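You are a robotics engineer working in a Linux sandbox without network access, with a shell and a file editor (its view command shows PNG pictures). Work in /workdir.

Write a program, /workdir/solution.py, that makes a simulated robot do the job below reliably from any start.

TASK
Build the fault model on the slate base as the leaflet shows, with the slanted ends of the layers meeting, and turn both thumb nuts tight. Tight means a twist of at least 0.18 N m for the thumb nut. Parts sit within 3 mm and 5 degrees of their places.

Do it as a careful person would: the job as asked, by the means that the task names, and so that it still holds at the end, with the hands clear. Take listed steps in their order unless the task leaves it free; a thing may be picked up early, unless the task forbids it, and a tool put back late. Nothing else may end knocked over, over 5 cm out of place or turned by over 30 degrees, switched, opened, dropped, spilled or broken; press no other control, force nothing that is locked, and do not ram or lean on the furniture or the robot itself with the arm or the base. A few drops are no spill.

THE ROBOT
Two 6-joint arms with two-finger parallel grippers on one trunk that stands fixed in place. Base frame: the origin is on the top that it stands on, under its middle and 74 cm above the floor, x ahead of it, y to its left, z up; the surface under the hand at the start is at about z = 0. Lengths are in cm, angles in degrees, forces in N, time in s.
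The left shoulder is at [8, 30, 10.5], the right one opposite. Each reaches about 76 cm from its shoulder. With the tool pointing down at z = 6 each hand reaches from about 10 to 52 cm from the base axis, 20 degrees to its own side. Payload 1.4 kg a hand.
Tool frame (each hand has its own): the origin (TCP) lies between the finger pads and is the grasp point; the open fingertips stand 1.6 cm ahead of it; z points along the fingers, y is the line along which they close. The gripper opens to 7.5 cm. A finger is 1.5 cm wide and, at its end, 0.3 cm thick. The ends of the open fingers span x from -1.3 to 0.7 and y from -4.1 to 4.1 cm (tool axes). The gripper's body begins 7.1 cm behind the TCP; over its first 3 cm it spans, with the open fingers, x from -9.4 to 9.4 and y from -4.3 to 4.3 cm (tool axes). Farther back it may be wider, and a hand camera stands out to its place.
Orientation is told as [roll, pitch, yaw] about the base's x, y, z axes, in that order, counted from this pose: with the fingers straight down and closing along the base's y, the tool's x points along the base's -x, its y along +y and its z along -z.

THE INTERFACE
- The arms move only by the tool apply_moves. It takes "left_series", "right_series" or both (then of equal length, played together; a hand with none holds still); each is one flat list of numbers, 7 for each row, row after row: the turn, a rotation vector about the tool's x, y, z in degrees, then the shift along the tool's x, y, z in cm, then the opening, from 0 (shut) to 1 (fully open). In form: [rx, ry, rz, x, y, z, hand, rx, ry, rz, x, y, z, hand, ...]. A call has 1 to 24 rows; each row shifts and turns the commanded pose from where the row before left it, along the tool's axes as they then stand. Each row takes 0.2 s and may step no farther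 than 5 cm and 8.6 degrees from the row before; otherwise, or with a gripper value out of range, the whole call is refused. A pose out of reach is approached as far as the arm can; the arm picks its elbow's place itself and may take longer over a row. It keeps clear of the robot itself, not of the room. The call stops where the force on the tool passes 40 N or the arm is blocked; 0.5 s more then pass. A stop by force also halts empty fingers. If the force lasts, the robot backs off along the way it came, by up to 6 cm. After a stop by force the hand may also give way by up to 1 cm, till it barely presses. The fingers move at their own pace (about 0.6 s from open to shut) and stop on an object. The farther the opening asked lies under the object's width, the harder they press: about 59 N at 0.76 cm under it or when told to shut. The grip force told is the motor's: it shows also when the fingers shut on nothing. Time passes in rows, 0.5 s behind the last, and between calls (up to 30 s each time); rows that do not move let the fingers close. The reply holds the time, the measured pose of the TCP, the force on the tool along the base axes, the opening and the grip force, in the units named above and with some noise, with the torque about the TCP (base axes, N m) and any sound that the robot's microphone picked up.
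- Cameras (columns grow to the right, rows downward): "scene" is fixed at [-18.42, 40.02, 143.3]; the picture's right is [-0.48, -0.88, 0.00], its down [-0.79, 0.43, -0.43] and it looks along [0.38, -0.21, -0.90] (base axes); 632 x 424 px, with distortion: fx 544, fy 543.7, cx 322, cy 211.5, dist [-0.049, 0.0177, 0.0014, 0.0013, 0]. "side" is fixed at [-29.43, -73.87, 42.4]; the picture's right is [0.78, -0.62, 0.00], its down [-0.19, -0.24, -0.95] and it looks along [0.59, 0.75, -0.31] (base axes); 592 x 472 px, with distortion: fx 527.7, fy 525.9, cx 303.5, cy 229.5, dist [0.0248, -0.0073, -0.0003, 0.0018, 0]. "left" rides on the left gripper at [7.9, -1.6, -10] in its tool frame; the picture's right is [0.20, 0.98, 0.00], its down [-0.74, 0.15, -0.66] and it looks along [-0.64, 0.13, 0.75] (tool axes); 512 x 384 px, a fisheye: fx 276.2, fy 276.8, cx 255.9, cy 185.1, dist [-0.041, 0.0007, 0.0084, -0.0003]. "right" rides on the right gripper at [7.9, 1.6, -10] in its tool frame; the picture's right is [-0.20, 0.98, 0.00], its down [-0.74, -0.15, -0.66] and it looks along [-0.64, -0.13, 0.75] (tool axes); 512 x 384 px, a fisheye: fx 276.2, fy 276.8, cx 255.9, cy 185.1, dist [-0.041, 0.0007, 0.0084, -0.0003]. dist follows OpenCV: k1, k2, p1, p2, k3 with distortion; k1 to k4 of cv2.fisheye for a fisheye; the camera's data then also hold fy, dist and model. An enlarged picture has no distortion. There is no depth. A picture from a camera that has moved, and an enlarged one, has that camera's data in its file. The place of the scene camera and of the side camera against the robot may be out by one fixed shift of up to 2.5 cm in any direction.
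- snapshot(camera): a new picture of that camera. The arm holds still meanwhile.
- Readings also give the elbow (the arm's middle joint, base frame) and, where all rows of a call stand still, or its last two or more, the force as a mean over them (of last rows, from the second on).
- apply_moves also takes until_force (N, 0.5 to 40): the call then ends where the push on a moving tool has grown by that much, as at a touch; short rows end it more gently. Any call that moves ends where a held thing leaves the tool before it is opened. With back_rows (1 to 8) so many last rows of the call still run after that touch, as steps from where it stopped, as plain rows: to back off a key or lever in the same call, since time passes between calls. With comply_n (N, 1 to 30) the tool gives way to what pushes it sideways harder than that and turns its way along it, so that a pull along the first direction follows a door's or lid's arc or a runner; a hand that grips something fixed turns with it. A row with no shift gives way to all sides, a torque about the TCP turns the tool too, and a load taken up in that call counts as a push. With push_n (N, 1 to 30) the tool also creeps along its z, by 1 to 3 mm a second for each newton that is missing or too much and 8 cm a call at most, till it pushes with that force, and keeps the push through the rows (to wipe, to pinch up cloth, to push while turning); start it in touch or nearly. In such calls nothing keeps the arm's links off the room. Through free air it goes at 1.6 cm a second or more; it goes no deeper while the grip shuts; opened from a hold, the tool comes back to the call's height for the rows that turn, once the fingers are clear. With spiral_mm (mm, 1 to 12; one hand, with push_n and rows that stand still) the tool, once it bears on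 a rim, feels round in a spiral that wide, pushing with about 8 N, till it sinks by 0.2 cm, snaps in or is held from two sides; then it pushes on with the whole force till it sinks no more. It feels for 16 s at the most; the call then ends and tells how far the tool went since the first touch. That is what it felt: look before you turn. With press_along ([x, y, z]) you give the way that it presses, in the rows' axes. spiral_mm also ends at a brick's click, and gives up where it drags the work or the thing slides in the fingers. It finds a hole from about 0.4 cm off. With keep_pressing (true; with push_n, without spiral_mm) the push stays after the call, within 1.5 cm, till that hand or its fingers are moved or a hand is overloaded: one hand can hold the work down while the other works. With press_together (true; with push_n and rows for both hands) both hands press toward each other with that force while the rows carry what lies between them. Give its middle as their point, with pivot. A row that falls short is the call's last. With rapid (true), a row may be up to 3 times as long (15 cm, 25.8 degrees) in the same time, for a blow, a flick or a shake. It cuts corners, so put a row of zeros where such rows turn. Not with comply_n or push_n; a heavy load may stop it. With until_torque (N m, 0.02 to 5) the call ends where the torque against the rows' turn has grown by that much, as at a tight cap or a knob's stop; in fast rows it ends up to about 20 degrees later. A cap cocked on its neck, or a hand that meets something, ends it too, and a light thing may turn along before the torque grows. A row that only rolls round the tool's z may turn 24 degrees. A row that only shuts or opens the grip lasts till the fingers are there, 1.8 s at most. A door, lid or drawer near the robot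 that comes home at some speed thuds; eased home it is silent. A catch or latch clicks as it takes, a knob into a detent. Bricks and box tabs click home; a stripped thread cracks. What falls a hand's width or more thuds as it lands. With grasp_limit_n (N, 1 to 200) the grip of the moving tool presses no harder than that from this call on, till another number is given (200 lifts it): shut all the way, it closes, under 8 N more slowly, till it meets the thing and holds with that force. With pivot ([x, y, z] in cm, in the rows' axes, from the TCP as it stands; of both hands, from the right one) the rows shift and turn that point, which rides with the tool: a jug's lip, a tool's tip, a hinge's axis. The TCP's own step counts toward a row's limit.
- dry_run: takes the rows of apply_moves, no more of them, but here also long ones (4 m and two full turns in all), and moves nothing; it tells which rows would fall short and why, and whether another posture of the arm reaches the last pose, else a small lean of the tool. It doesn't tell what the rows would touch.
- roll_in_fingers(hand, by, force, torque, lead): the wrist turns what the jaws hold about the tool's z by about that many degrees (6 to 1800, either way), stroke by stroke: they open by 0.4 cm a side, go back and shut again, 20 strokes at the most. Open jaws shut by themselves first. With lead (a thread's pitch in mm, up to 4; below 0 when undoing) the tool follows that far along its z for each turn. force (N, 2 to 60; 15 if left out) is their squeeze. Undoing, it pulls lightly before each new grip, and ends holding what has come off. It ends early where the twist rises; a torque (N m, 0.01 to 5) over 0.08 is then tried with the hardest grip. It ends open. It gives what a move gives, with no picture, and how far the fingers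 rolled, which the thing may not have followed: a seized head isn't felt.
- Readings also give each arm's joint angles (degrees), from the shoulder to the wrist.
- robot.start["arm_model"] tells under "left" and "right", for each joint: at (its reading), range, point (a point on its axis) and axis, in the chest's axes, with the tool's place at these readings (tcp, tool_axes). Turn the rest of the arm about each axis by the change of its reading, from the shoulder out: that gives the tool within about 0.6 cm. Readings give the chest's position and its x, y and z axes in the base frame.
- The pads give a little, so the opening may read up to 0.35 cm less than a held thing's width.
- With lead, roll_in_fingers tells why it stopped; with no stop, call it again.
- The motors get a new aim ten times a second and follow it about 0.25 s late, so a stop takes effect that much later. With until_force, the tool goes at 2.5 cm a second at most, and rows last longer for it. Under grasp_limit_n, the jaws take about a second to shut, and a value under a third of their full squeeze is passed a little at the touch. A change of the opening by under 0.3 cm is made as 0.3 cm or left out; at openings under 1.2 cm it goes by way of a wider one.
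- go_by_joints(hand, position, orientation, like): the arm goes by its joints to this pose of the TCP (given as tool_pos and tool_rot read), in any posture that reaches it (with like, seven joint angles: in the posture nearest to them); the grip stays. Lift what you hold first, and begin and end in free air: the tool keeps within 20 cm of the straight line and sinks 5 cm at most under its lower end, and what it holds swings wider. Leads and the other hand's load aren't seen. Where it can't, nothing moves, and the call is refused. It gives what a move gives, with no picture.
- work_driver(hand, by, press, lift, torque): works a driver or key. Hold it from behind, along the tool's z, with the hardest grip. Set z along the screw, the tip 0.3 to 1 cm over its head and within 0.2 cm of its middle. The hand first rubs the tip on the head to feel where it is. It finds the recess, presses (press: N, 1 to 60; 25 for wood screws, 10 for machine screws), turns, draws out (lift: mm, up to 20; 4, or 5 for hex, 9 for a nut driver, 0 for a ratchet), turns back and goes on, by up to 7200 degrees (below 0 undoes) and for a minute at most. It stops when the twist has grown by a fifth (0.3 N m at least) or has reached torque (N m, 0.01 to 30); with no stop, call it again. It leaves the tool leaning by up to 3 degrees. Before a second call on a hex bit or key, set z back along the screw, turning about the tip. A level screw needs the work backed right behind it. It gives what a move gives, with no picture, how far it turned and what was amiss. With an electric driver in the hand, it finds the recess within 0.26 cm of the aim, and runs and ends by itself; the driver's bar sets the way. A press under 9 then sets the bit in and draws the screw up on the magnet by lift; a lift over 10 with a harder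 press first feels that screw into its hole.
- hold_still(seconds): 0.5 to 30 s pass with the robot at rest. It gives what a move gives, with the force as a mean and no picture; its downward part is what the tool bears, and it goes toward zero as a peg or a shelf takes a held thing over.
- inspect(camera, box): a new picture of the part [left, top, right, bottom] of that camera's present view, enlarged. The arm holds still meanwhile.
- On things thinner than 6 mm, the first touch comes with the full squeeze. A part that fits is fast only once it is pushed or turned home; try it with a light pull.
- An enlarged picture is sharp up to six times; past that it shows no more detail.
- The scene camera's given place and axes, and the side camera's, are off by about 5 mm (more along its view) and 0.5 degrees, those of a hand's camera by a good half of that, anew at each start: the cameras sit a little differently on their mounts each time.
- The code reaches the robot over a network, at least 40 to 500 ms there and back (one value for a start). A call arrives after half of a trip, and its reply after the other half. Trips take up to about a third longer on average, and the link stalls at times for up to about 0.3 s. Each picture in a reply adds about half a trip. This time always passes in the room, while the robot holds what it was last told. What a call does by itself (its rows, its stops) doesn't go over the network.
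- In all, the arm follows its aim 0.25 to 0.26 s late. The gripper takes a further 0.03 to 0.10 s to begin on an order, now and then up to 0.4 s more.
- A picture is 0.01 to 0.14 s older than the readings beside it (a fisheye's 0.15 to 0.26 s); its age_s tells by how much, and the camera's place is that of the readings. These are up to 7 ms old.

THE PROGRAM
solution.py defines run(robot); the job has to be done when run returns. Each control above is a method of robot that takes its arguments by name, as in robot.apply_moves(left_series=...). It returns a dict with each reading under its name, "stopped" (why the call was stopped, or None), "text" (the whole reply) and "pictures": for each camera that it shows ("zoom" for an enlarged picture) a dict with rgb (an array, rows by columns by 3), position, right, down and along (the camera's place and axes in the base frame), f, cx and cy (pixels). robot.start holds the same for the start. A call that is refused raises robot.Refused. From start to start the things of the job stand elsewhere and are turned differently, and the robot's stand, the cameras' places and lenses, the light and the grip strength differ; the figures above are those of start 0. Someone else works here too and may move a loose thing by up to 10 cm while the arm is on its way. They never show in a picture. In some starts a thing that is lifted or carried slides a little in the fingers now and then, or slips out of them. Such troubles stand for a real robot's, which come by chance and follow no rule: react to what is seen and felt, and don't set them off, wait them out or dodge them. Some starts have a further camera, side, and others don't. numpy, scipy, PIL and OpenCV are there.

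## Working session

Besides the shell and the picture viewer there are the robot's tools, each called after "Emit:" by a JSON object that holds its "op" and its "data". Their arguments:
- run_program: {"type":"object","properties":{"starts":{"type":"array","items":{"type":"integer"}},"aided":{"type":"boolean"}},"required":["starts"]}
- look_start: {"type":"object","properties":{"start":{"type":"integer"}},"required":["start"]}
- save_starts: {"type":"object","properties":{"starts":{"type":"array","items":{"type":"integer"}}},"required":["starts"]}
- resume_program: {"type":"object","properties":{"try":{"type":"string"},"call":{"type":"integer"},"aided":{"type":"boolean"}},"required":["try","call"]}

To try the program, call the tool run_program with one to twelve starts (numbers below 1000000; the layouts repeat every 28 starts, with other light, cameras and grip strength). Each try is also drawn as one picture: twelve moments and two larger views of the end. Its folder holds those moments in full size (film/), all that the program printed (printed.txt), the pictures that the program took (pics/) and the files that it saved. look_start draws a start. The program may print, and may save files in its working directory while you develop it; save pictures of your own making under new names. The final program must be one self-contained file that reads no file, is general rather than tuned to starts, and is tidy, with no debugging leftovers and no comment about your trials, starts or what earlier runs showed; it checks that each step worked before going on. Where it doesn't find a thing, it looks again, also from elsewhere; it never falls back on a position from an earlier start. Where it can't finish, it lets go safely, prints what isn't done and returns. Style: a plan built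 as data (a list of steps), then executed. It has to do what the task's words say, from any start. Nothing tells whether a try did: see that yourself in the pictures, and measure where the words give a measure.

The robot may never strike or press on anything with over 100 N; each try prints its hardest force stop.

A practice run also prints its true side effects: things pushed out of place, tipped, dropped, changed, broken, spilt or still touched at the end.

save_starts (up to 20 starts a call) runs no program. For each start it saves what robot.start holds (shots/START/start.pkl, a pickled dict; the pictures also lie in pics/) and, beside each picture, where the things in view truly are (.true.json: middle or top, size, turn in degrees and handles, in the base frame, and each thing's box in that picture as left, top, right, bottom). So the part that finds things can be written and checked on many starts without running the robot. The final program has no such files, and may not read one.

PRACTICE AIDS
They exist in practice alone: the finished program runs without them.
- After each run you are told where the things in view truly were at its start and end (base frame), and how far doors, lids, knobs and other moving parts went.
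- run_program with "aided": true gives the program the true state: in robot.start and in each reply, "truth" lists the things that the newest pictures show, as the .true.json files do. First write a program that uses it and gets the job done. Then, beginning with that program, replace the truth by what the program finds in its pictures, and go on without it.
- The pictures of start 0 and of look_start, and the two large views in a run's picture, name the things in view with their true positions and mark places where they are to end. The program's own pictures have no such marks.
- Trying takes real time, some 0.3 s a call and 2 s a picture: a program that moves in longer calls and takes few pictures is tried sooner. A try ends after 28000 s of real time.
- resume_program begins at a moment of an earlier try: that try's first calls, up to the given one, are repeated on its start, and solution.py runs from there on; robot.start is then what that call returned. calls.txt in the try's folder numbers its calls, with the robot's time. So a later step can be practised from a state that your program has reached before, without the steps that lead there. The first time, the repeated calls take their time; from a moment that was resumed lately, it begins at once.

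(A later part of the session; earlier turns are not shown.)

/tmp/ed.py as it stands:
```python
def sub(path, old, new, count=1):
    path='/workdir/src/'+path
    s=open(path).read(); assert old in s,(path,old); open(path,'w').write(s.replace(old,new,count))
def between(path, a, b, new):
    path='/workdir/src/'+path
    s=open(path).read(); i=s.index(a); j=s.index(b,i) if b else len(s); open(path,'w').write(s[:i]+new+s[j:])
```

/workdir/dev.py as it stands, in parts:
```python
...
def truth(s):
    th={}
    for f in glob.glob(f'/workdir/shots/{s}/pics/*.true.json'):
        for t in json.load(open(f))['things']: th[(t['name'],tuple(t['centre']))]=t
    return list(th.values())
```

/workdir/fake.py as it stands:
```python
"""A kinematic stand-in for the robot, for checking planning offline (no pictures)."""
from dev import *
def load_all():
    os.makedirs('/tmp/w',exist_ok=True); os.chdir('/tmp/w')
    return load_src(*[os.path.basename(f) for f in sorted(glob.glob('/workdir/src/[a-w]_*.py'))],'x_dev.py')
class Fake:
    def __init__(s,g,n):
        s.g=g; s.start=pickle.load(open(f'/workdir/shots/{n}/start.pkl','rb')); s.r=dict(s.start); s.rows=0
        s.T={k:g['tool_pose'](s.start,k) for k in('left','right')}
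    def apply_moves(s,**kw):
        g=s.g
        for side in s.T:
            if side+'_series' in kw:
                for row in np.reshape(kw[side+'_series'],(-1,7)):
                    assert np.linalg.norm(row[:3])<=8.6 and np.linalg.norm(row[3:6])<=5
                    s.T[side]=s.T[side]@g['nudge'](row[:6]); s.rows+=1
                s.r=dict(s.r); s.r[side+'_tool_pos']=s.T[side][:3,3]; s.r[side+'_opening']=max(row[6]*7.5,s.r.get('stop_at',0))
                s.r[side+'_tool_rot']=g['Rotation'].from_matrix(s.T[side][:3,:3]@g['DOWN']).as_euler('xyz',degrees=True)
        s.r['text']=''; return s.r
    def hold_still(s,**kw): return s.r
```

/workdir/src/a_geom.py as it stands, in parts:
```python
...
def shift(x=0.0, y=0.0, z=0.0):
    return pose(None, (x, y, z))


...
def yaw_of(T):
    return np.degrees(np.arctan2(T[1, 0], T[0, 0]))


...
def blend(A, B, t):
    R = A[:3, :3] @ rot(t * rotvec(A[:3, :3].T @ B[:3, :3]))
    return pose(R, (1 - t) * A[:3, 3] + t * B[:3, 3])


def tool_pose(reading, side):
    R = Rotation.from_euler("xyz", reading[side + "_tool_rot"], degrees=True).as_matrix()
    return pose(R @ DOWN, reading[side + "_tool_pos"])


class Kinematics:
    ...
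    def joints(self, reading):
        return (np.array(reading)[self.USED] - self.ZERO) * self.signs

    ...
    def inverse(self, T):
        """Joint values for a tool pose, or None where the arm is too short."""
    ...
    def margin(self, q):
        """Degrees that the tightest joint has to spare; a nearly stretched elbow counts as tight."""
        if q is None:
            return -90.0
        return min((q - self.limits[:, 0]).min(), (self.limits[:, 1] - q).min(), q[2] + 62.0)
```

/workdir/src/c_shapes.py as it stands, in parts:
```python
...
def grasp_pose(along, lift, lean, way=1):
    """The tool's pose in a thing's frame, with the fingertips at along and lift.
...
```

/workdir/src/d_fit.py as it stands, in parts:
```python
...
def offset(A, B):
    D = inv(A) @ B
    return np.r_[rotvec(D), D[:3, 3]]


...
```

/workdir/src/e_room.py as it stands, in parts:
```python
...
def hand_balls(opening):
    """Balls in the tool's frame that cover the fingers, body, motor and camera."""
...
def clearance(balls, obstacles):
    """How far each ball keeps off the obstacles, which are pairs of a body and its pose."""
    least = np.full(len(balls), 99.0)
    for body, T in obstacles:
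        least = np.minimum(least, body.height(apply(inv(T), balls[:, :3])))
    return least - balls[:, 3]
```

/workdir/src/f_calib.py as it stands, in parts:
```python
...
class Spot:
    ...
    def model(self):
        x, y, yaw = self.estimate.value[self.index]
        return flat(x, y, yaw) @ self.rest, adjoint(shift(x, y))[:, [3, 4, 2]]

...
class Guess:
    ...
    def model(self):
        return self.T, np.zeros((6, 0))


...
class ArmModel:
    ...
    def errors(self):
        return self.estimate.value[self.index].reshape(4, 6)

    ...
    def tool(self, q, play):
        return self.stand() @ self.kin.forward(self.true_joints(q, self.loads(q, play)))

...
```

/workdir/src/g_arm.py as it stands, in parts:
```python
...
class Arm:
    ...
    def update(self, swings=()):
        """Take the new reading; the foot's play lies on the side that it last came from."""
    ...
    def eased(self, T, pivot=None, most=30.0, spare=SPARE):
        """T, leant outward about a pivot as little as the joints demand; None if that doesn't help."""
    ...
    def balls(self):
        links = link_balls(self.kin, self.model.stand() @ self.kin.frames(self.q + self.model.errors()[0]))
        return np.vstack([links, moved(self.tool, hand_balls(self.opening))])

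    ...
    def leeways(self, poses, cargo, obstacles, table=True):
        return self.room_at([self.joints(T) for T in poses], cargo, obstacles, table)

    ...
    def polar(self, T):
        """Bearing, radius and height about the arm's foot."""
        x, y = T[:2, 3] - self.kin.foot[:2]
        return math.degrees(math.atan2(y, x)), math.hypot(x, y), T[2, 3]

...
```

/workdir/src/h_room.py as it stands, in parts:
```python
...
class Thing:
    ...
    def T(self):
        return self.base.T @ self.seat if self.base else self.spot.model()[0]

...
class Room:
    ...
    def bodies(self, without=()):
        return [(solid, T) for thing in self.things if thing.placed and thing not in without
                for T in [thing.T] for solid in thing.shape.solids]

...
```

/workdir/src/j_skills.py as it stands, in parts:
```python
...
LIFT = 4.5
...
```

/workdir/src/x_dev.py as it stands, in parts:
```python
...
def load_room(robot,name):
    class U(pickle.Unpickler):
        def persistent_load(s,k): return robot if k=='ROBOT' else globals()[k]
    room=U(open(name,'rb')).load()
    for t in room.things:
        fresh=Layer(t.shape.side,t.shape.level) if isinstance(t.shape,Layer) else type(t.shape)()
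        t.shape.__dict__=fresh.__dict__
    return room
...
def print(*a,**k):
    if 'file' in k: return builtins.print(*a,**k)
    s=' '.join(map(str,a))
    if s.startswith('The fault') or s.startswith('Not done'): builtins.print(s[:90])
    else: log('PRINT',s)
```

View /workdir/runs/024_start88/film.png

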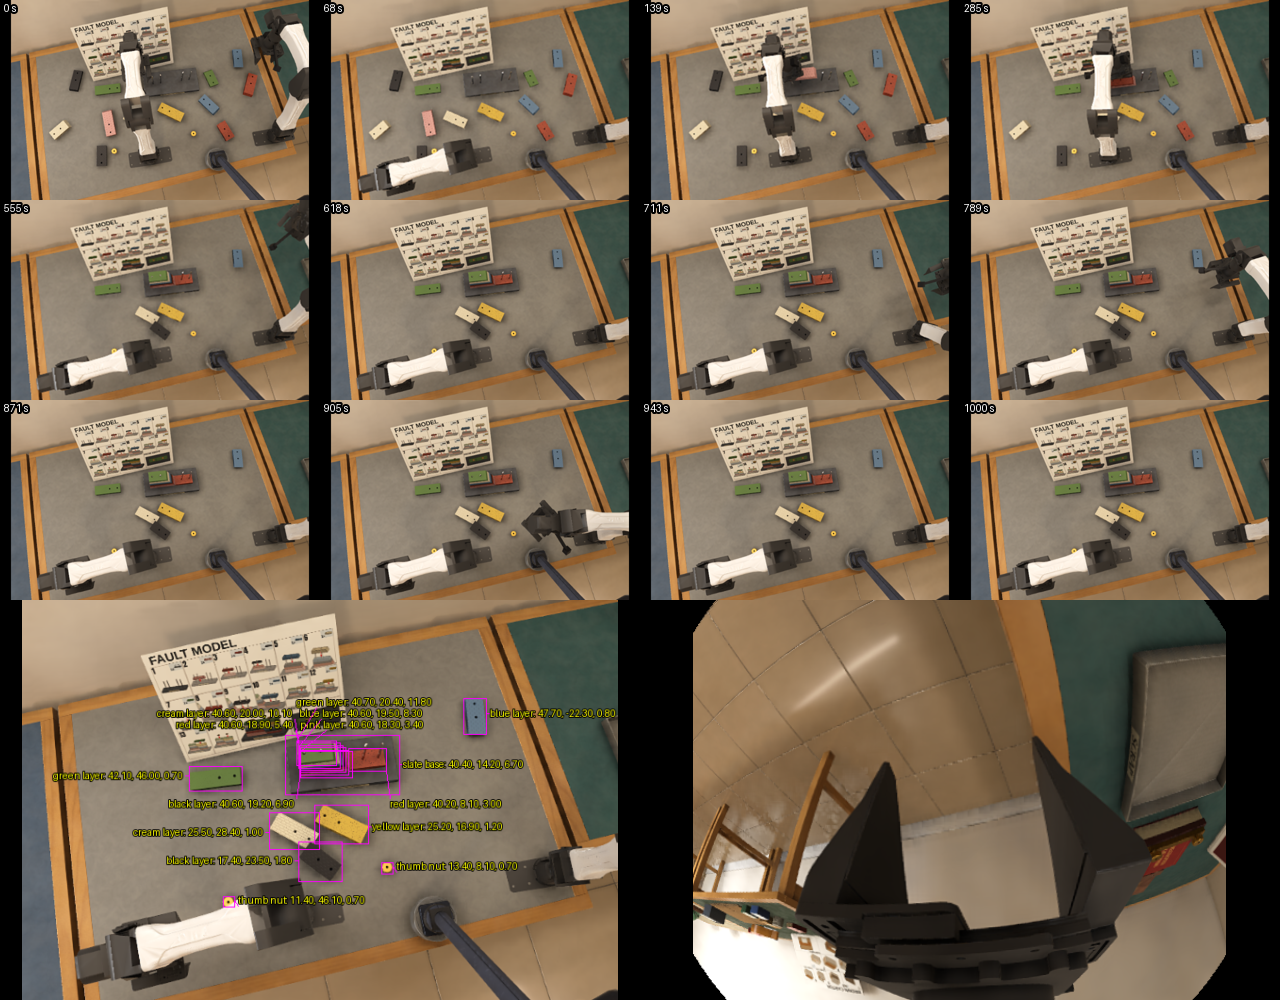

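```bash
cd /workdir && grep -n -E "==|right cream" runs/024_start88/log.txt | head -40 | cut -c1-90; echo; sed -n '/== put the right yellow layer on its rods 0/,/== put the right yellow layer on its rods 2/p' runs/024_start93/log.txt | cut -c1-250; grep -n -B3 -A3 "left the tool" runs/024_start93/calls.txt | cut -c1-220 | head -30; tail -3 runs/024_start93/calls.txt
```

```text
1:== find the base and the leaflet 0 0.0 real 0
30:      fit 10 scene right cream layer 0.94 263
31:    identify right cream layer 0.74/0.065 0.80/0.018 0.80/0.020 0.94/0.076
49:== get to know the left arm 0 34.0 real 80
51:      fit 16 left right cream layer 0.97 33
67:      fit 19 left right cream layer 0.93 76
72:      fit 20 left right cream layer 0.92 85
78:      fit 21 left right cream layer 0.82 89
84:      fit 22 left right cream layer 0.63 37
87:== get to know the right arm 0 63.4 real 114
96:      fit 24 right right cream layer 0.95 92
100:      fit 25 right right cream layer 0.89 83
104:      fit 26 right right cream layer 0.89 85
110:      fit 27 right right cream layer 0.9 85
125:== read the base's label 0 97.3 real 148
128:== find the parts 0 98.4 real 149
141:== put the left pink layer on its rods 0 114.4 real 170
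145:      fit 33 left right cream layer 0.81 131
165:== put the left red layer on its rods 0 156.8 real 222
193:== put the left black layer on its rods 0 235.5 real 308
203:      fit 45 left right cream layer 0.05 88
220:== put the left blue layer on its rods 0 302.6 real 391
238:== put the left cream layer on its rods 0 341.3 real 445
246:      fit 55 left right cream layer 0.33 112
262:== put the left green layer on its rods 0 402.9 real 509
280:== put the right red layer on its rods 0 441.7 real 549
304:== put the right black layer on its rods 0 495.8 real 655
307:      fit 67 left right cream layer 0.36 72
314:== put the right black layer on its rods 1 546.4 real 706
315:    gone right cream layer 0.13923319
329:      fit 74 scene right cream layer 0.87 234
330:    identify right cream layer 0.75/-0.024 0.87/0.077
374:== put the right black layer on its rods 2 602.8 real 774
684:== put the right black layer on its rods 3 809.8 real 1045
706:== put the right black layer on its rods 4 831.6 real 1065
715:== put the right black layer on its rods 5 859.2 real 1085
820:== put the right black layer on its rods 6 930.6 real 1169
829:== put the right black layer on its rods 7 956.5 real 1188
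838:== let go 0 982.6 real 1212

== put the right yellow layer on its rods 0 992.8 real 1154
      fit 105 right right yellow layer 0.94 149
      fit 106 right right yellow layer 0.88 135
   in hand [ 0.19 -0.42  0.11  0.01 -0.03  0.04] opening 4.54
   !! 1010.3 right stopped in row 6 (right hand): the held thing left the tool; the commanded pose is now the measured one []
PRINT Trouble with the step to put the right yellow layer on its rods: the right arm was stopped: stopped in row 6 (right hand): the held thing left the tool; the commanded pose is now the measured one
TROUBLE 1010.3 the right arm was stopped: stopped in row 6 (right hand): the held thing left the tool; the commanded pose is now the measured one
saved room18.pkl t 1011.5
== put the right yellow layer on its rods 1 1011.5 real 1170
PRINT The right yellow layer has left the fingers.
    candidate yellow layer 0.76 [ 59.2 -16.8] 50
      fit 107 scene right yellow layer 0.78 100
    identify right yellow layer 0.78/0.095 0.96/0.000
   missing []
  bring right yellow layer right final [ 61.12 -14.92   1.2 ] 53 -> [ 44.51 -11.37] 128
      fit 108 right right yellow layer 0.63 167
PRINT Trouble with the step to put the right yellow layer on its rods: the right yellow layer is not where it was
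TROUBLE 1027.4 the right yellow layer is not where it was
saved room19.pkl t 1029.0
== put the right yellow layer on its rods 2 1029.0 real 1186
725 1139.5 s apply_moves
726 1139.6 s snapshot
727 1140.1 s inspect
```

```bash
cd /workdir && cat > /tmp/tl.py <<'E'
import cv2,numpy as np,sys
# tl.py run n n n ... 
ims=[];r=None
for a in sys.argv[1:]:
    if '_' in a: r=a
    else: ims.append(cv2.resize(cv2.imread('/workdir/runs/%s/fit_%03d.jpg'%(r,int(a))),(600,450),interpolation=cv2.INTER_AREA))
if len(ims)%2: ims.append(ims[0]*0)
cv2.imwrite('/tmp/a.png',np.vstack([np.hstack(ims[k:k+2]) for k in range(0,len(ims),2)]))
E
cp /tmp/tl.py /tmp/ed.py /workdir/; python3 tl.py 024_start93 105 106 107 108; python3 - <<'E'
import sys; sys.path.insert(0,'/workdir')
from dev import *
for t in truth(9):
    if 'yellow' in t['name']: print(t)
E
```

```text
{'name': 'yellow layer', 'centre': [57.7, -14.1, 1.2], 'size': [12.2, 4.6, 2.4], 'yaw': -141.0, 'tilt': 0, 'foot_top_z': [0.0, 2.4], 'box': [-46, 112, -16, 175]}
```

View /tmp/a.png

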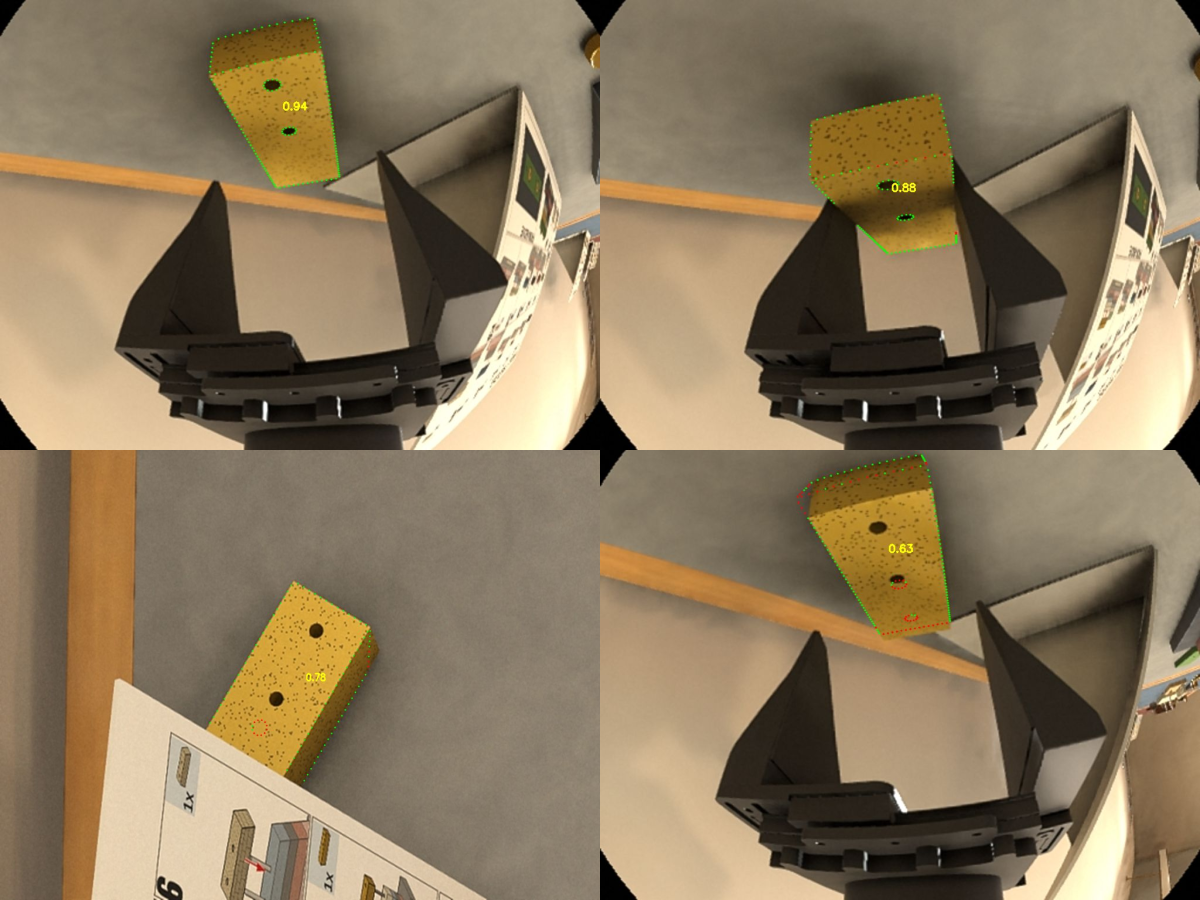

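```bash
cd /workdir && grep -h -B1 '!!.*reach' runs/024_start*/log.txt | cut -c1-330; for s in 92 94; do echo "-- $s"; grep -B12 -m1 "TROUBLE.*layer is out of reach" runs/024_start$s/log.txt | cut -c1-140; done; echo "-- 90"; grep -B14 -m1 "TROUBLE.*held up" runs/024_start90/log.txt | cut -c1-140; sed -n '/== put the right green layer on its rods 0/,/== put the right green layer on its rods 2/p' runs/024_start90/log.txt | cut -c1-140
```

```text
   in hand [-0.28 -0.01 -0.   -0.03  0.03 -0.26] opening 2.46
   !! 1265.2 left out of reach ["left hand out of reach, approached as far as the arm can: row 1 (row 1: the arm can't take that pose from this posture; short by 2.2 cm and 3.0 degrees)"]
--
      fit 70 right right green layer 0.88 19
   !! 632.6 right out of reach ['right hand out of reach, approached as far as the arm can: row 1 (row 1: the arm would meet the other arm; short by 0.4 cm and 0.0 degrees)']
--
   in hand [-0.31 -0.45 -0.03  0.04  0.05  0.16] opening 4.55
   !! 769.8 right out of reach ["right hand out of reach, approached as far as the arm can: row 21 (row 21: the arm would meet the robot's body; short by 0.4 cm and 6.0 degrees)"]
--
   in hand [ 0.6   0.23  0.16 -0.06  0.    0.04] opening 4.54
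   !! 336.1 left out of reach ['left hand out of reach, approached as far as the arm can: row 12 (row 12: joint 4 at its end (1 is at the shoulder); short by 0.5 cm and 1.0 degrees)']
--
   in hand [-0.05  0.01 -0.09  0.02 -0.01 -0.04] opening 4.56
   !! 153.4 right out of reach ["right hand out of reach, approached as far as the arm can: row 2 (row 2: the arm would meet the robot's body; short by 1.0 cm and 0.0 degrees)"]
-- 92
   feel 0.8 [ 0.24 -0.01  0.08] [2.0, 2.5, 0.4]
   feel 1.8 [ 0.26 -0.04  0.08] [2.2, 3.2, 1.0]
   lag [-0.15 -0.05 -0.15] [1.9, 2.1, 0.5] left 4.366666666666666
   lag [-0.14 -0.03 -0.04] [0.3, 1.0, 0.3] left 2.2333333333333334
   lag [-0.16  0.01 -0.15] [0.9, 1.9, -0.1] left 0.10000000000000053
      fit 80 right slate base 0.82 201
   base local [-0.04 -0.01 -0.03  0.03  0.02  0.03]
      fit 80 right right blue layer 0.86 82
   seat [ 0.01  0.05 -0.39 -0.02  0.08 -0.08] 0.86 82
saved room14.pkl t 755.3
== put the right cream layer on its rods 0 755.3 real 995
PRINT Trouble with the step to put the right cream layer on its rods: the right cream layer is out of reach
TROUBLE 755.3 the right cream layer is out of reach
-- 94
   base local [ 0.05 -0.04 -0.08 -0.03 -0.01  0.03]
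      fit 64 left left green layer 0.92 122
   feel 0.8 [ 0.01 -0.05 -0.03] [3.9, -5.2, 2.1]
   feel 1.8 [ 0.03 -0.07 -0.06] [1.5, -3.4, 0.0]
   lag [-0.04  0.06  0.02] [2.4, -1.7, 2.0] left 0.09999999999999964
      fit 65 left slate base 0.82 116
   base local [ 0.04  0.03 -0.12 -0.01 -0.03  0.03]
      fit 65 left left green layer 0.91 82
   seat [ 0.37 -0.01  0.12 -0.05 -0.   -0.09] 0.91 82
saved room12.pkl t 644.2
== put the right red layer on its rods 0 644.2 real 721
PRINT Trouble with the step to put the right red layer on its rods: the right red layer is out of reach
TROUBLE 644.2 the right red layer is out of reach
-- 90
   lag [ 0.03  0.03 -0.06] [1.2, 0.1, 0.4] left 0.09999999999999964
      fit 54 left slate base 0.86 133
   base local [-0.02  0.01  0.01 -0.04  0.01  0.05]
      fit 54 left left cream layer 0.93 90
   seat [-0.07  0.07  0.21  0.04  0.03 -0.1 ] 0.93 90
saved room12.pkl t 397.5
== put the left green layer on its rods 0 397.5 real 479
  shove left green layer left 6 90 35 1 5.0
      fit 55 left left green layer 0.94 108
      twin 1.06 0.66
      fit 55 left right yellow layer 0.95 129
      fit 56 left left green layer 0.89 161
      twin 1.03 0.60
PRINT Trouble with the step to put the left green layer on its rods: the left hand is held up
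TROUBLE 417.3 the left hand is held up
== put the right green layer on its rods 0 892.3 real 1109
  bring right green layer left final [47.41 20.44  0.65] -90 -> [48.01 10.9 ] -90
      fit 91 left right green layer 0.85 134
      fit 91 left slate base 0.91 100
      fit 92 left right green layer 0.87 136
   in hand [-0.49 -0.21 -0.04  0.13 -0.   -0.09] opening 4.51
      fit 93 right right green layer 0.88 193
      fit 93 right slate base 0.1 88
PRINT Trouble with the step to put the right green layer on its rods: the right arm is too short for a move
TROUBLE 940.2 the right arm is too short for a move
saved room22.pkl t 941.9
== put the right green layer on its rods 1 941.9 real 1142
   missing []
PRINT Trouble with the step to put the right green layer on its rods: the right green layer is out of reach
TROUBLE 954.3 the right green layer is out of reach
saved room23.pkl t 956.3
== put the right green layer on its rods 2 956.3 real 1153
```

```bash
cd /workdir && sed -n '/^class Kinematics/,$p' src/a_geom.py; sed -n '/^class ArmModel/,/^class HandEye/p' src/f_calib.py
```

```text
class Kinematics:
    """One arm: a turning foot, three parallel hinges, a side hinge and a roll.

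    Joint values count from the posture with the upper arm upright and the tool down.
    """

    USED = [0, 1, 3, 4, 5, 6]
    ZERO = np.array([0.0, 0.0, 90.0, 90.0, 90.0, 0.0])
    AXES = np.array([[0, 0, 1], [0, 1, 0], [0, 1, 0], [0, 1, 0], [1, 0, 0], [0, 0, 1]], float)

    def __init__(self, model, chest):
        at = np.array(model["at"])[self.USED]
        T, points, signs = np.eye(4), [], []
        for k, i in enumerate(self.USED):
            point, axis = np.array(model["point"][i]) + chest, np.array(model["axis"][i])
            points.append(apply(T, point))
            signs.append(np.sign(T[:3, :3] @ axis @ self.AXES[k]))
            R = rot(axis * (self.ZERO[k] - at[k]))
            T = T @ pose(R, point - R @ point)
        self.signs = np.array(signs)
        self.limits = np.sort((np.array(model["range"])[self.USED] - self.ZERO[:, None]) * self.signs[:, None])
        self.points = np.array(points)
        self.points[:, 1] = points[0][1]
        self.points[4] = self.points[5] = (points[5][0], points[0][1], points[4][2])
        self.foot = self.points[0]
        self.home = pose(DOWN, apply(T, np.array(model["tcp"]) + chest))
        self.home[1, 3] = self.foot[1]
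        self.wrist = apply(inv(self.home), self.points[4])

    def joints(self, reading):
        return (np.array(reading)[self.USED] - self.ZERO) * self.signs

    def frames(self, q):
        """How each link is moved from the zero posture; q may hold many postures."""
        angle = np.radians(q)[..., None, None]
        K = np.cross(np.eye(3), self.AXES[:, None])
        R = np.eye(3) + np.sin(angle) * K + (1 - np.cos(angle)) * (K @ K)
        T = np.tile(np.eye(4), R.shape[:-2] + (1, 1))
        T[..., :3, :3], T[..., :3, 3] = R, self.points - (R @ self.points[:, :, None])[..., 0]
        for i in range(1, 6):
            T[..., i, :, :] = T[..., i - 1, :, :] @ T[..., i, :, :]
        return T

    def forward(self, q):
        return self.frames(q)[..., 5, :, :] @ self.home

    def inverse(self, T):
        """Joint values for a tool pose, or None where the arm is too short."""
        P = self.points
        W = T[:3, :3] @ self.wrist + T[:3, 3]
        dx, dy = W[0] - P[0, 0], W[1] - P[0, 1]
        swing = math.atan2(dy, dx)
        c, s = math.cos(swing), math.sin(swing)
        M = np.array([[c, s, 0], [-s, c, 0], [0, 0, 1]]) @ T[:3, :3] @ DOWN
        side = math.asin(max(-1.0, min(1.0, -M[1, 2])))
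        pitch, roll = math.atan2(M[0, 2], M[2, 2]), math.atan2(M[1, 0], M[1, 1])
        upper, fore, hand = (complex(d[2], d[0]) for d in np.diff(P[1:5], axis=0))
        reach = complex(W[2] - P[1, 2], math.hypot(dx, dy) - P[1, 0] + P[0, 0]) - hand * cmath.exp(1j * pitch)
        cos = (abs(reach) ** 2 - abs(upper) ** 2 - abs(fore) ** 2) / (2 * abs(upper) * abs(fore))
        if abs(cos) >= 1:
            return None
        elbow = math.acos(cos) - cmath.phase(fore / upper)
        shoulder = cmath.phase(reach / (upper + fore * cmath.exp(1j * elbow)))
        return np.degrees([swing, shoulder, elbow, pitch - shoulder - elbow, side, roll])

    def margin(self, q):
        """Degrees that the tightest joint has to spare; a nearly stretched elbow counts as tight."""
        if q is None:
            return -90.0
        return min((q - self.limits[:, 0]).min(), (self.limits[:, 1] - q).min(), q[2] + 62.0)
class ArmModel:
    """How an arm truly stands at given motor angles: offsets, play, sag under its weight, foot, camera mount."""

    MASSES = np.array([1.3, 1.0, 0.45, 0.4, 0.7])
    GRIPPER_CENTRE = (-3.5, 0.0, -9.0)
    GIVE = (-0.13, 0.03, 0.05, 0.45, 0.65, 1.0)
    DEVIATION = np.r_[(0.7, 1.0, 1.5, 3.0, 3.0, 3.0), (0.06, 0.04, 0.05, 0.25, 0.35, 0.6),
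                      (0.7, 1.0, 0.3, 0.8, 0.8, 0.7), (0.25, 0.25, 0.25, 0.3, 0.3, 0.3)]

    def __init__(self, estimate, kin):
        self.estimate, self.kin = estimate, kin
        self.index = estimate.add(np.r_[np.zeros(6), self.GIVE, np.zeros(12)], self.DEVIATION)

    def errors(self):
        return self.estimate.value[self.index].reshape(4, 6)

    def stand(self):
        return about(self.kin.foot, self.errors()[2])

    def mount(self):
        return about(CAMERA * (1, 0, 1), self.errors()[3])

    def axes(self, frames):
        frames = np.array(frames)
        return (np.einsum("nij,nj->ni", frames[:, :3, :3], self.kin.AXES),
                np.einsum("nij,nj->ni", frames[:, :3, :3], self.kin.points) + frames[:, :3, 3])

    def loads(self, q, play):
        """What makes each joint give: the way the foot last turned, and gravity's torques in N m."""
        frames = self.kin.frames(q)
        axes, points = self.axes(frames)
        gripper = apply(frames[5] @ self.kin.home, self.GRIPPER_CENTRE)
        centres = np.vstack([(points[1:4] + points[2:5]) / 2, points[4], gripper])
        levers = [self.MASSES[i:] @ (centres[i:] - points[i + 1]) for i in range(5)]
        return np.r_[play, (np.cross(levers, -0.0981 * UP) * axes[1:]).sum(1)]

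    def true_joints(self, q, loads):
        offsets, give = self.errors()[:2]
        return q + offsets + give * loads

    def tool(self, q, play):
        return self.stand() @ self.kin.forward(self.true_joints(q, self.loads(q, play)))

    def motor_joints(self, T, play=0.0):
        """Motor angles that put the tool at a true pose, or None."""
        q = self.kin.inverse(inv(self.stand()) @ T)
        if q is None:
            return None
        offsets, give = self.errors()[:2]
        return q - offsets - give * self.loads(q - offsets, play)


class HandEye:
```

```bash
cd /workdir && cat src/x_exp10.py t_guard2.py; ls runs/022_start28 runs/021_start109; head -c 1500 runs/022_start28/log.txt; nproc; free -g | head -2
```

```text
import re
def run(robot):
    room=Room(robot); look_round_=[draw_back(room,a) for a in room.arms]
    room.base.spot=Spot(room.estimate,flat(45,0,90),1,1); room.leaflet.spot=Spot(room.estimate,flat(70,0,-90),1,1)
    for a in room.arms: park(a)
    out=[]; rng=np.random.default_rng(int(abs(robot.start['left_tool_pos'][0])*100))
    for arm in room.arms:
        arm.travel(arm.at_polar(-25*arm.outward,30,16,0,-12)); room.rest()
        n=0;t0=time.time()
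        while n<350:
            def rnd(lo,hi): return arm.at_polar(rng.uniform(-100,60)*arm.outward,rng.uniform(lo,hi),rng.uniform(1.5,18),rng.uniform(-115,115),rng.uniform(-20,15),rng.uniform(-10,10))@turn(y=-rng.uniform(-20,40))
            def room_(T):
                q=arm.kin.inverse(T)
                return -9 if arm.kin.margin(q)<2 else arm.room_at([q-arm.model.errors()[0]],hand_balls(7.5),room.fixtures,False)[0]
            B=rnd(8,36)
            if not -3<room_(B)<1.5 : continue
            A=shift(*rng.normal(0,4,3))@B@turn(*rng.normal(0,6,3))
            if room_(A)<6 or A[2,3]<1.5 or gap(A,B)[0]>11: continue
            # a way to A by joints
            qs=np.linspace(arm.kin.inverse(arm.command),arm.kin.inverse(A),9)[1:]
            if arm.room_at(qs,hand_balls(7.5),room.fixtures,False).min()<4: continue
            poses=list(arm.kin.forward(qs))+[blend(A,B,t) for t in np.linspace(0,1,17)[1:]]
            if min(arm.kin.margin(arm.kin.inverse(T)) for T in poses)<1: continue
            last=arm.command; rows=[]
            for T in poses: rows+=[*map(float,offset(last,T)),1.0]; last=T
            try: text=robot.dry_run(**{arm.side+'_series':rows})['text']
            except Exception as e: log(e); continue
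            out.append((arm.side,poses,text)); n+=1
            if n<6: log(text)
        log(time.time()-t0)
        park(arm)
    pickle.dump(out,open('guard.pkl','wb'))
import sys,time,re,collections; sys.path.insert(0,'/workdir')
from fake import *
g=load_all(); globals().update(g)
room=Room(Fake(g,0)); data=pickle.load(open('/workdir/guard.pkl','rb'))
H=hand_balls(7.5)
rows=[]
for side,T,P,w,short,k in data:
    arm=room.arms[side=='right']
    for TT,bl in ([(T,1),(P,0)] if w else [(T,0)]):
        q=arm.kin.inverse(TT); fr=arm.kin.frames(q); links=link_balls(arm.kin,fr); hand=moved(TT,H); allb=np.vstack([hand,links[3:]])
        mast=clearance(allb,room.fixtures[:2]); r=np.hypot(*(allb[:,:2]-arm.kin.foot[:2]).T)
        foot=np.hypot(r,np.maximum(0,allb[:,2]-10.5))-allb[:,3]; foot[len(H):]+=50
        sh,el=links[0,:3],links[4,:3]; t=np.clip((hand[:,:3]-sh)@(el-sh)/((el-sh)@(el-sh)),0,1); up=np.linalg.norm(hand[:,:3]-sh-t[:,None]*(el-sh),axis=1)-hand[:,3]
        rows.append((bl,w is not None,short,mast.min(),foot.min(),up.min(),mast.argmin(),foot.argmin(),up.argmin(),*allb[mast.argmin(),:3],allb[foot.argmin(),2],t[up.argmin()]))
R=np.array(rows); B=R[R[:,0]==1]; F=R[R[:,0]==0]
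print('foot-limited'); b=B[(B[:,3]>4)]; print(len(b),np.percentile(b[:,4],[0,10,50,90,97,100])); print(b[np.argsort(-b[:,4])][:14,2:])
print('mast'); b=B[(B[:,3]<=4)&(B[:,4]>8)]; print(len(b),np.percentile(b[:,3],[0,10,50,90,97,100])); print(b[np.argsort(-b[:,3])][:14,2:])
print('free',np.percentile(F[:,3:6],[0,1,3,10,30],axis=0))
runs/021_start109:
calls.txt
film.png
fit_001.jpg
log.txt
printed.txt
solution.py

runs/022_start28:
calls.txt
film.png
guard.pkl
log.txt
printed.txt
solution.py
every row is in reach
every row is in reach
every row is in reach
every row is in reach
every row is in reach
148.96606588363647
every row is in reach
right hand would fall short: row 23, 24 (row 23: the arm would meet the robot's body; short by 0.6 cm and 0.0 degrees; no clear posture reaches the last pose from here)
every row is in reach
every row is in reach
every row is in reach
139.91798448562622
2
               total        used        free      shared  buff/cache   available
Mem:               3           0           3           0           0           3
```

```bash
cd /workdir && cat > t_room.py <<'E'
import sys,time,collections; sys.path.insert(0,'/workdir')
from fake import *
g=load_all(); globals().update(g); from builtins import print
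def get(run,n):
    s=int(run.split('start')[1]); room=load_room(Fake(g,s%28),'/workdir/runs/%s/room%02d.pkl'%(run,n))
    room.robot.r=dict(room.reading); room.robot.T={a.side:a.command for a in room.arms}
    return room
E
cat > /tmp/r1.py <<'E'
exec(open('/workdir/t_room.py').read())
for run,n,name in (('024_start92',15,'right cream layer'),('024_start94',13,'right red layer'),('024_start90',23,'right green layer')):
    room=get(run,n); thing=[l for l in room.layers if l.name==name][0]
    print(run,thing.centre,round(yaw_of(thing.T)),[(a.wary,a.model.errors()[0]) for a in room.arms])
    obstacles=room.fixtures+room.bodies([thing]); out=[]
    for arm in room.arms:
        for way in (1,-1):
            for lean in range(-45,70,5):
                for along in (-4,-3,-2,0,2,3,4):
                    grasp=grasp_pose(thing.shape.middle[0]+way*along,thing.shape.top/5,lean,way); low=thing.T@grasp
                    m=arm.margin(low)
                    if m<0: continue
                    high=arm.eased(shift(z=LIFT)@low,most=12)
                    if high is None: continue
                    l=arm.leeways([low,blend(low,high,0.4),high],hand_balls(6.0),obstacles,False)
                    out.append((round(min(l.min(),(m-3)),1),arm.side,way,lean,along,round(m,1),l))
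    out.sort(key=lambda e:-e[0])
    for e in out[:6]: print('   ',*e)
print(room.arms[0].kin.limits, room.arms[0].kin.points)
E
python3 /tmp/r1.py
```

```text
024_start92 [20.1  30.22  1.  ] -162 [(0.0, array([ 0.21, -0.04,  0.57,  4.07,  0.72, -0.56])), (0.0, array([ 0.04,  0.02, -0.16,  0.  ,  1.32,  1.6 ]))]
    0.0 left 1 -10 -3 33.3 [0.04 0.42 0.42]
    -0.1 left 1 -20 0 27.8 [-0.14  0.01  0.8 ]
    -0.2 left 1 -5 -4 36.6 [-0.16  0.09  0.09]
    -0.4 left 1 -30 2 23.5 [-0.37 -0.34  0.39]
    -0.4 left 1 -15 -2 30.3 [-0.38  0.8   0.8 ]
    -0.5 left 1 -35 3 21.8 [-0.51 -0.46 -0.21]
024_start94 [ 20.21 -32.24   0.8 ] 46 [(0.0, array([-0.04,  0.01, -0.18, -1.05, -0.13, -2.59])), (0.7, array([-0.53,  0.87,  0.15,  1.74,  1.24,  2.98]))]
    0.6 right -1 -20 0 29.3 [0.56 0.56 1.69]
    0.5 right -1 -25 2 28.2 [0.53 1.06 1.06]
    0.3 right -1 -25 3 28.5 [0.33 0.92 0.54]
    0.3 right -1 -10 -2 33.0 [0.3  0.78 0.98]
    0.2 right -1 -30 2 26.5 [0.15 0.15 0.15]
    0.2 right -1 -30 3 27.0 [0.22 0.89 0.89]
024_start90 [50.13 11.91  0.65] -91 [(0.0, array([ 0.06,  0.12, -0.41, -1.69, -0.88,  0.42])), (0.7, array([ 0.01,  0.14,  0.39,  4.18, -2.27,  0.85]))]
    -0.1 left -1 25 4 24.2 [-0.15  0.7   1.97]
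    -0.1 left -1 30 4 25.8 [-0.14  0.71  1.98]
    -0.1 left -1 35 4 27.2 [-0.14  0.71  1.98]
    -0.1 left -1 40 4 28.2 [-0.14  0.71  1.98]
    -0.1 left -1 45 4 29.0 [-0.14  0.71  1.98]
    -0.1 left -1 50 4 29.4 [-0.14  0.71  1.98]
[[-173.  148.]
 [ -88.  118.]
 [ -88.   85.]
 [-178.   -2.]
 [ -88.   88.]
 [-118.  118.]] [[ 5.99 29.99  6.4 ]
 [ 7.99 29.99 10.49]
 [ 7.99 29.99 36.9 ]
 [32.48 29.99 42.89]
 [32.49 29.99 35.49]
 [32.49 29.99 35.49]]
```

```bash
cd /workdir && python3 tl.py 024_start90 92 93 55 56; cat > /tmp/r1.py <<'E'
exec(open('/workdir/t_room.py').read())
for n in (21,22):
    room=get('024_start90',n); print(room.base.centre,room.leaflet.centre,room.layers[11].centre)
    for a in room.arms: print(a.q,a.tool[:3,3],a.polar(a.tool)); print(a.model.errors())
room=get('024_start90',13); a=room.arms[0]; print(a.q,a.tool[:3,3],room.layers[5].centre,yaw_of(room.layers[5].T),room.reading['left_force'],a.polar(a.tool))
E
python3 /tmp/r1.py; sed -n '1,/^class ArmModel/p;/^class HandEye/,$p' src/f_calib.py
```

```text
[36.39 10.04  1.1 ] [59.87  7.49 13.25] [47.41 20.44  0.65]
[ 95.02  -5.32  15.35 -16.94   1.24  -0.51] [ 3.79 53.98 13.95] (95.24853313691656, 24.094235784838897, np.float64(13.954114611619843))
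[[ 0.05  0.11 -0.4  -1.68 -0.87  0.42]
 [-0.13  0.04  0.04  0.3   0.83  1.01]
 [ 0.05 -0.51  0.    0.05  0.07 -0.02]
 [-0.24  0.13 -0.03 -0.17  0.19  0.46]]
[ 43.45  16.84  -9.2  -34.75  23.09  39.87] [35.82  0.65 14.57] (45.78625763668501, 42.78162542606116, np.float64(14.566499721211589))
[[-0.03  0.3   0.36  4.14 -2.24  0.87]
 [-0.13  0.04  0.07  0.45  0.93  1.04]
 [ 0.26 -1.16 -0.01  2.71  0.37 -0.33]
 [ 0.16  0.15 -0.04 -0.13  0.25  0.03]]
[36.3  10.05  1.1 ] [59.77  7.51 13.25] [50.13 11.91  0.65]
[ 94.26  -4.43  14.94 -16.82   1.48  -0.16] [ 3.94 54.17 13.8 ] (94.83382578675415, 24.269497484144807, np.float64(13.796260103752786))
[[ 0.06  0.12 -0.41 -1.69 -0.88  0.42]
 [-0.13  0.04  0.05  0.29  0.83  1.01]
 [ 0.05 -0.52  0.01 -0.05  0.07 -0.01]
 [-0.24  0.14 -0.03 -0.16  0.19  0.47]]
[ 41.46  60.38 -63.31 -26.17  25.17  43.35] [48.25 10.03  7.1 ] (43.45185414560523, 58.2174418069084, np.float64(7.09547971681032))
[[ 0.01  0.14  0.39  4.18 -2.27  0.85]
 [-0.13  0.05  0.05  0.44  0.87  1.04]
 [ 0.21 -1.08  0.01  2.64  0.36 -0.35]
 [ 0.18  0.13 -0.04 -0.13  0.26  0.02]]
[ -77.38   62.36  -61.1    -1.66  -19.47 -102.56] [ 15.84 -20.8    3.32] [ 15.66 -18.61   0.65] 0.9278189453341953 [0.8, 0.6, 1.4] (-79.02419986121896, 51.7369478287502, np.float64(3.3214645506014264))
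# ---------------------------------------------------------------- what is not known exactly
# The cameras' places, the arms' true joint angles and the places of the things are estimated
# together from all sightings. The table's top is z = 0.


class Estimate:
    """All unknown numbers; the newest sightings are weighed anew each time, older ones are folded in."""

    WINDOW = 45

    def __init__(self):
        self.value, self.pull = np.zeros(0), np.zeros(0)
        self.information, self.covariance = np.zeros((0, 0)), np.zeros((0, 0))
        self.sightings, self.fresh = [], 0

    def add(self, guess, deviation):
        index, variance = len(self.value) + np.arange(len(guess)), np.square(deviation)
        self.value, self.pull = np.r_[self.value, guess], np.r_[self.pull, guess / variance]
        self.information, self.covariance = (np.pad(M, (0, len(guess))) for M in (self.information, self.covariance))
        self.information[index, index], self.covariance[index, index] = 1 / variance, variance
        return index

    @staticmethod
    def predict(eye, spot):
        """A spot's pose in a camera's frame, and how it depends on which unknowns."""
        (C, by_eye), (W, by_spot) = eye.model(), spot.model()
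        return inv(C) @ W, adjoint(inv(W)) @ np.c_[-by_eye, by_spot], np.r_[eye.index, spot.index]

    def expect(self, eye, spot):
        T, J, index = self.predict(eye, spot)
        return T, J @ self.covariance[np.ix_(index, index)] @ J.T + eye.jitter(T)

    def record(self, eye, spot, fit):
        information = np.linalg.solve(3 * np.eye(6) + fit.information @ eye.jitter(fit.T), fit.information)
        self.sightings.append((eye, spot, fit.free, (information + information.T) / 2))
        self.fresh += 1

    def weigh_in(self, sighting, H, b, trusted=False):
        """Add a sighting to the normal equations; one that disagrees counts less."""
        eye, spot, seen, information = sighting
        T, J, index = self.predict(eye, spot)
        miss = offset(seen, T)
        JW = J.T @ information / (1.0 if trusted else 1 + miss @ information @ miss / 12)
        H[np.ix_(index, index)] += JW @ J
        b[index] += JW @ (J @ self.value[index] - miss)

    def solve(self):
        for stage in range(6):
            H, b = self.information.copy(), self.pull.copy()
            for age, sighting in enumerate(reversed(self.sightings)):
                self.weigh_in(sighting, H, b, stage == 0 and age < self.fresh)
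            self.covariance = np.linalg.inv(H)
            before, self.value = self.value, self.covariance @ b
            if stage and np.abs(self.value - before).max() < 0.03:
                break
        self.fresh = 0
        while len(self.sightings) > self.WINDOW:
            self.weigh_in(self.sightings.pop(0), self.information, self.pull)


class Spot:
    """Where a thing rests, for as long as nobody moves it."""

    def __init__(self, estimate, T, slack, swivel):
        self.estimate = estimate
        self.index = estimate.add((T[0, 3], T[1, 3], yaw_of(T)), (slack, slack, swivel))
        self.rest = inv(flat(*estimate.value[self.index])) @ T

    def model(self):
        x, y, yaw = self.estimate.value[self.index]
        return flat(x, y, yaw) @ self.rest, adjoint(shift(x, y))[:, [3, 4, 2]]

    def turned_round(self):
        spot = copy.copy(self)
        spot.rest = self.rest @ turn(z=180)
        return spot


class Guess:
    """A pose that is only tried out."""

    index = np.zeros(0, int)

    def __init__(self, T):
        self.T = T

    def model(self):
        return self.T, np.zeros((6, 0))


def about(point, d):
    return shift(*point) @ nudge(d) @ shift(*-point)


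class FixedEye:
    """The true pose of a picture from a fixed camera."""

    DEVIATION = (0.4, 0.4, 0.4, 1.4, 1.4, 1.4)

    def __init__(self, estimate, index, read):
        self.estimate, self.index, self.read = estimate, index, read

    def model(self):
        T = about(self.read[:3, 3], self.estimate.value[self.index]) @ self.read
        return T, adjoint(shift(*T[:3, 3]))

    @staticmethod
    def jitter(T):
        return leeway(0.15, 0.15, 0.15, 0.04, 0.04, 0.04)


class ArmModel:
class HandEye:
    """The true pose of a picture from a hand's camera."""

    def __init__(self, arm_model, q, play, read):
        self.arm, self.index, self.q = arm_model, arm_model.index, q
        self.loads = arm_model.loads(q, play)
        self.on_tool = inv(arm_model.kin.forward(q)) @ read

    def model(self):
        arm = self.arm
        stand = arm.stand()
        frames = stand @ np.array(arm.kin.frames(arm.true_joints(self.q, self.loads)))
        axes, points = arm.axes(frames)
        joints = np.c_[axes, np.cross(points, axes) * (np.pi / 180)].T
        tool = frames[5] @ arm.kin.home
        J = np.c_[joints, joints * self.loads, adjoint(shift(*arm.kin.foot)), adjoint(tool @ shift(*CAMERA * (1, 0, 1)))]
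        return tool @ arm.mount() @ self.on_tool, J

    @staticmethod
    def jitter(T):
        A = adjoint(inv(T))
        return A @ leeway(0.08, 0.08, 0.08, 0.03, 0.03, 0.03) @ A.T
```

View /tmp/a.png

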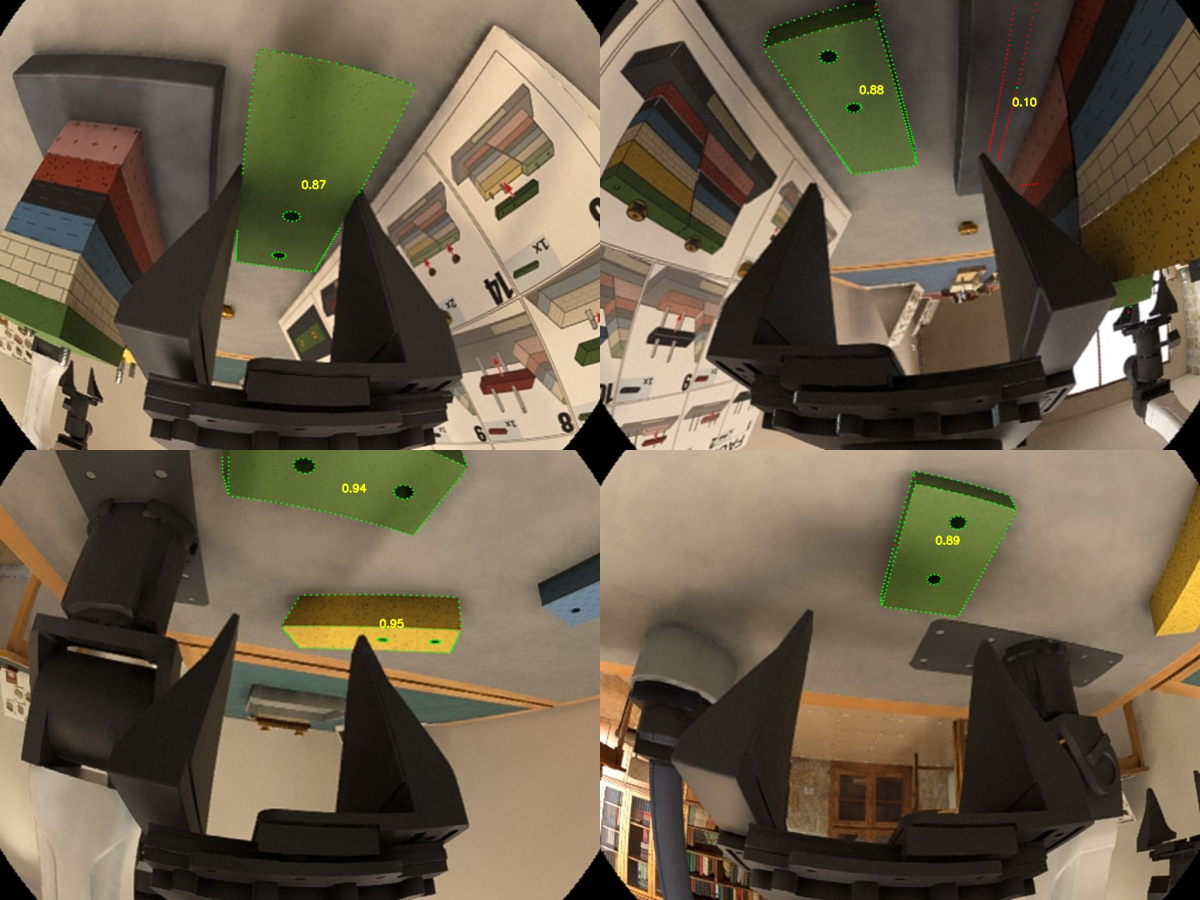

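```bash
cd /workdir && cat > /tmp/r1.py <<'E'
exec(open('/workdir/t_room.py').read())
room=get('024_start90',22); a=room.arms[1]
print({k:v for k,v in room.reading.items() if k.startswith('right')})
print(a.q,a.kin.joints(room.reading['right_joint angles']),a.kin.inverse(a.command),offset(a.command,tool_pose(room.reading,'right')),a.play)
B=a.balls()
for t in room.things:
    if t.placed:
        c=clearance(B,[(s,t.T) for s in t.shape.solids])
        if c.min()<3: print(t.name,c.min(),c.argmin(),B[c.argmin()])
E
python3 /tmp/r1.py; cat runs/024_start*/log.txt | grep -E "fit [0-9]+ (left|right) slate base" | awk '$6<0.5' | wc -l;  cat runs/024_start*/log.txt | grep -E "fit [0-9]+ (left|right) slate base" | wc -l; grep -E "fit [0-9]+ (left|right) slate base" runs/024_start*/log.txt | awk '$7<0.5'
```

```text
{'right_tool_pos': [46.48, 11.55, 8.48], 'right_tool_rot': [-4.6, -37.5, 93.0], 'right_force': [-1.5, -1.3, -0.4], 'right_mean force': [-1.63, -1.2, -0.35], 'right_wrist_torque': [0.02, 0.02, -0.02], 'right_opening': 7.17, 'right_gripper_force': 0.1, 'right_joint angles': [41.5, 59.9, 0.0, 27.6, 63.3, 64.8, -43.3], 'right_elbow': [24.59, -13.5, 23.72]}
[ 41.46  60.38 -63.31 -26.17  25.17  43.35] [ 41.5  59.9 -62.4 -26.7  25.2  43.3] [ 41.68  59.82 -60.79 -27.43  25.07  43.44] [ 0.5  -0.52 -0.03 -0.4  -0.3  -0.58] 1.0
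2
596
runs/024_start84/log.txt:      fit 122 left slate base 0.43 9
runs/024_start90/log.txt:      fit 93 right slate base 0.1 88
```

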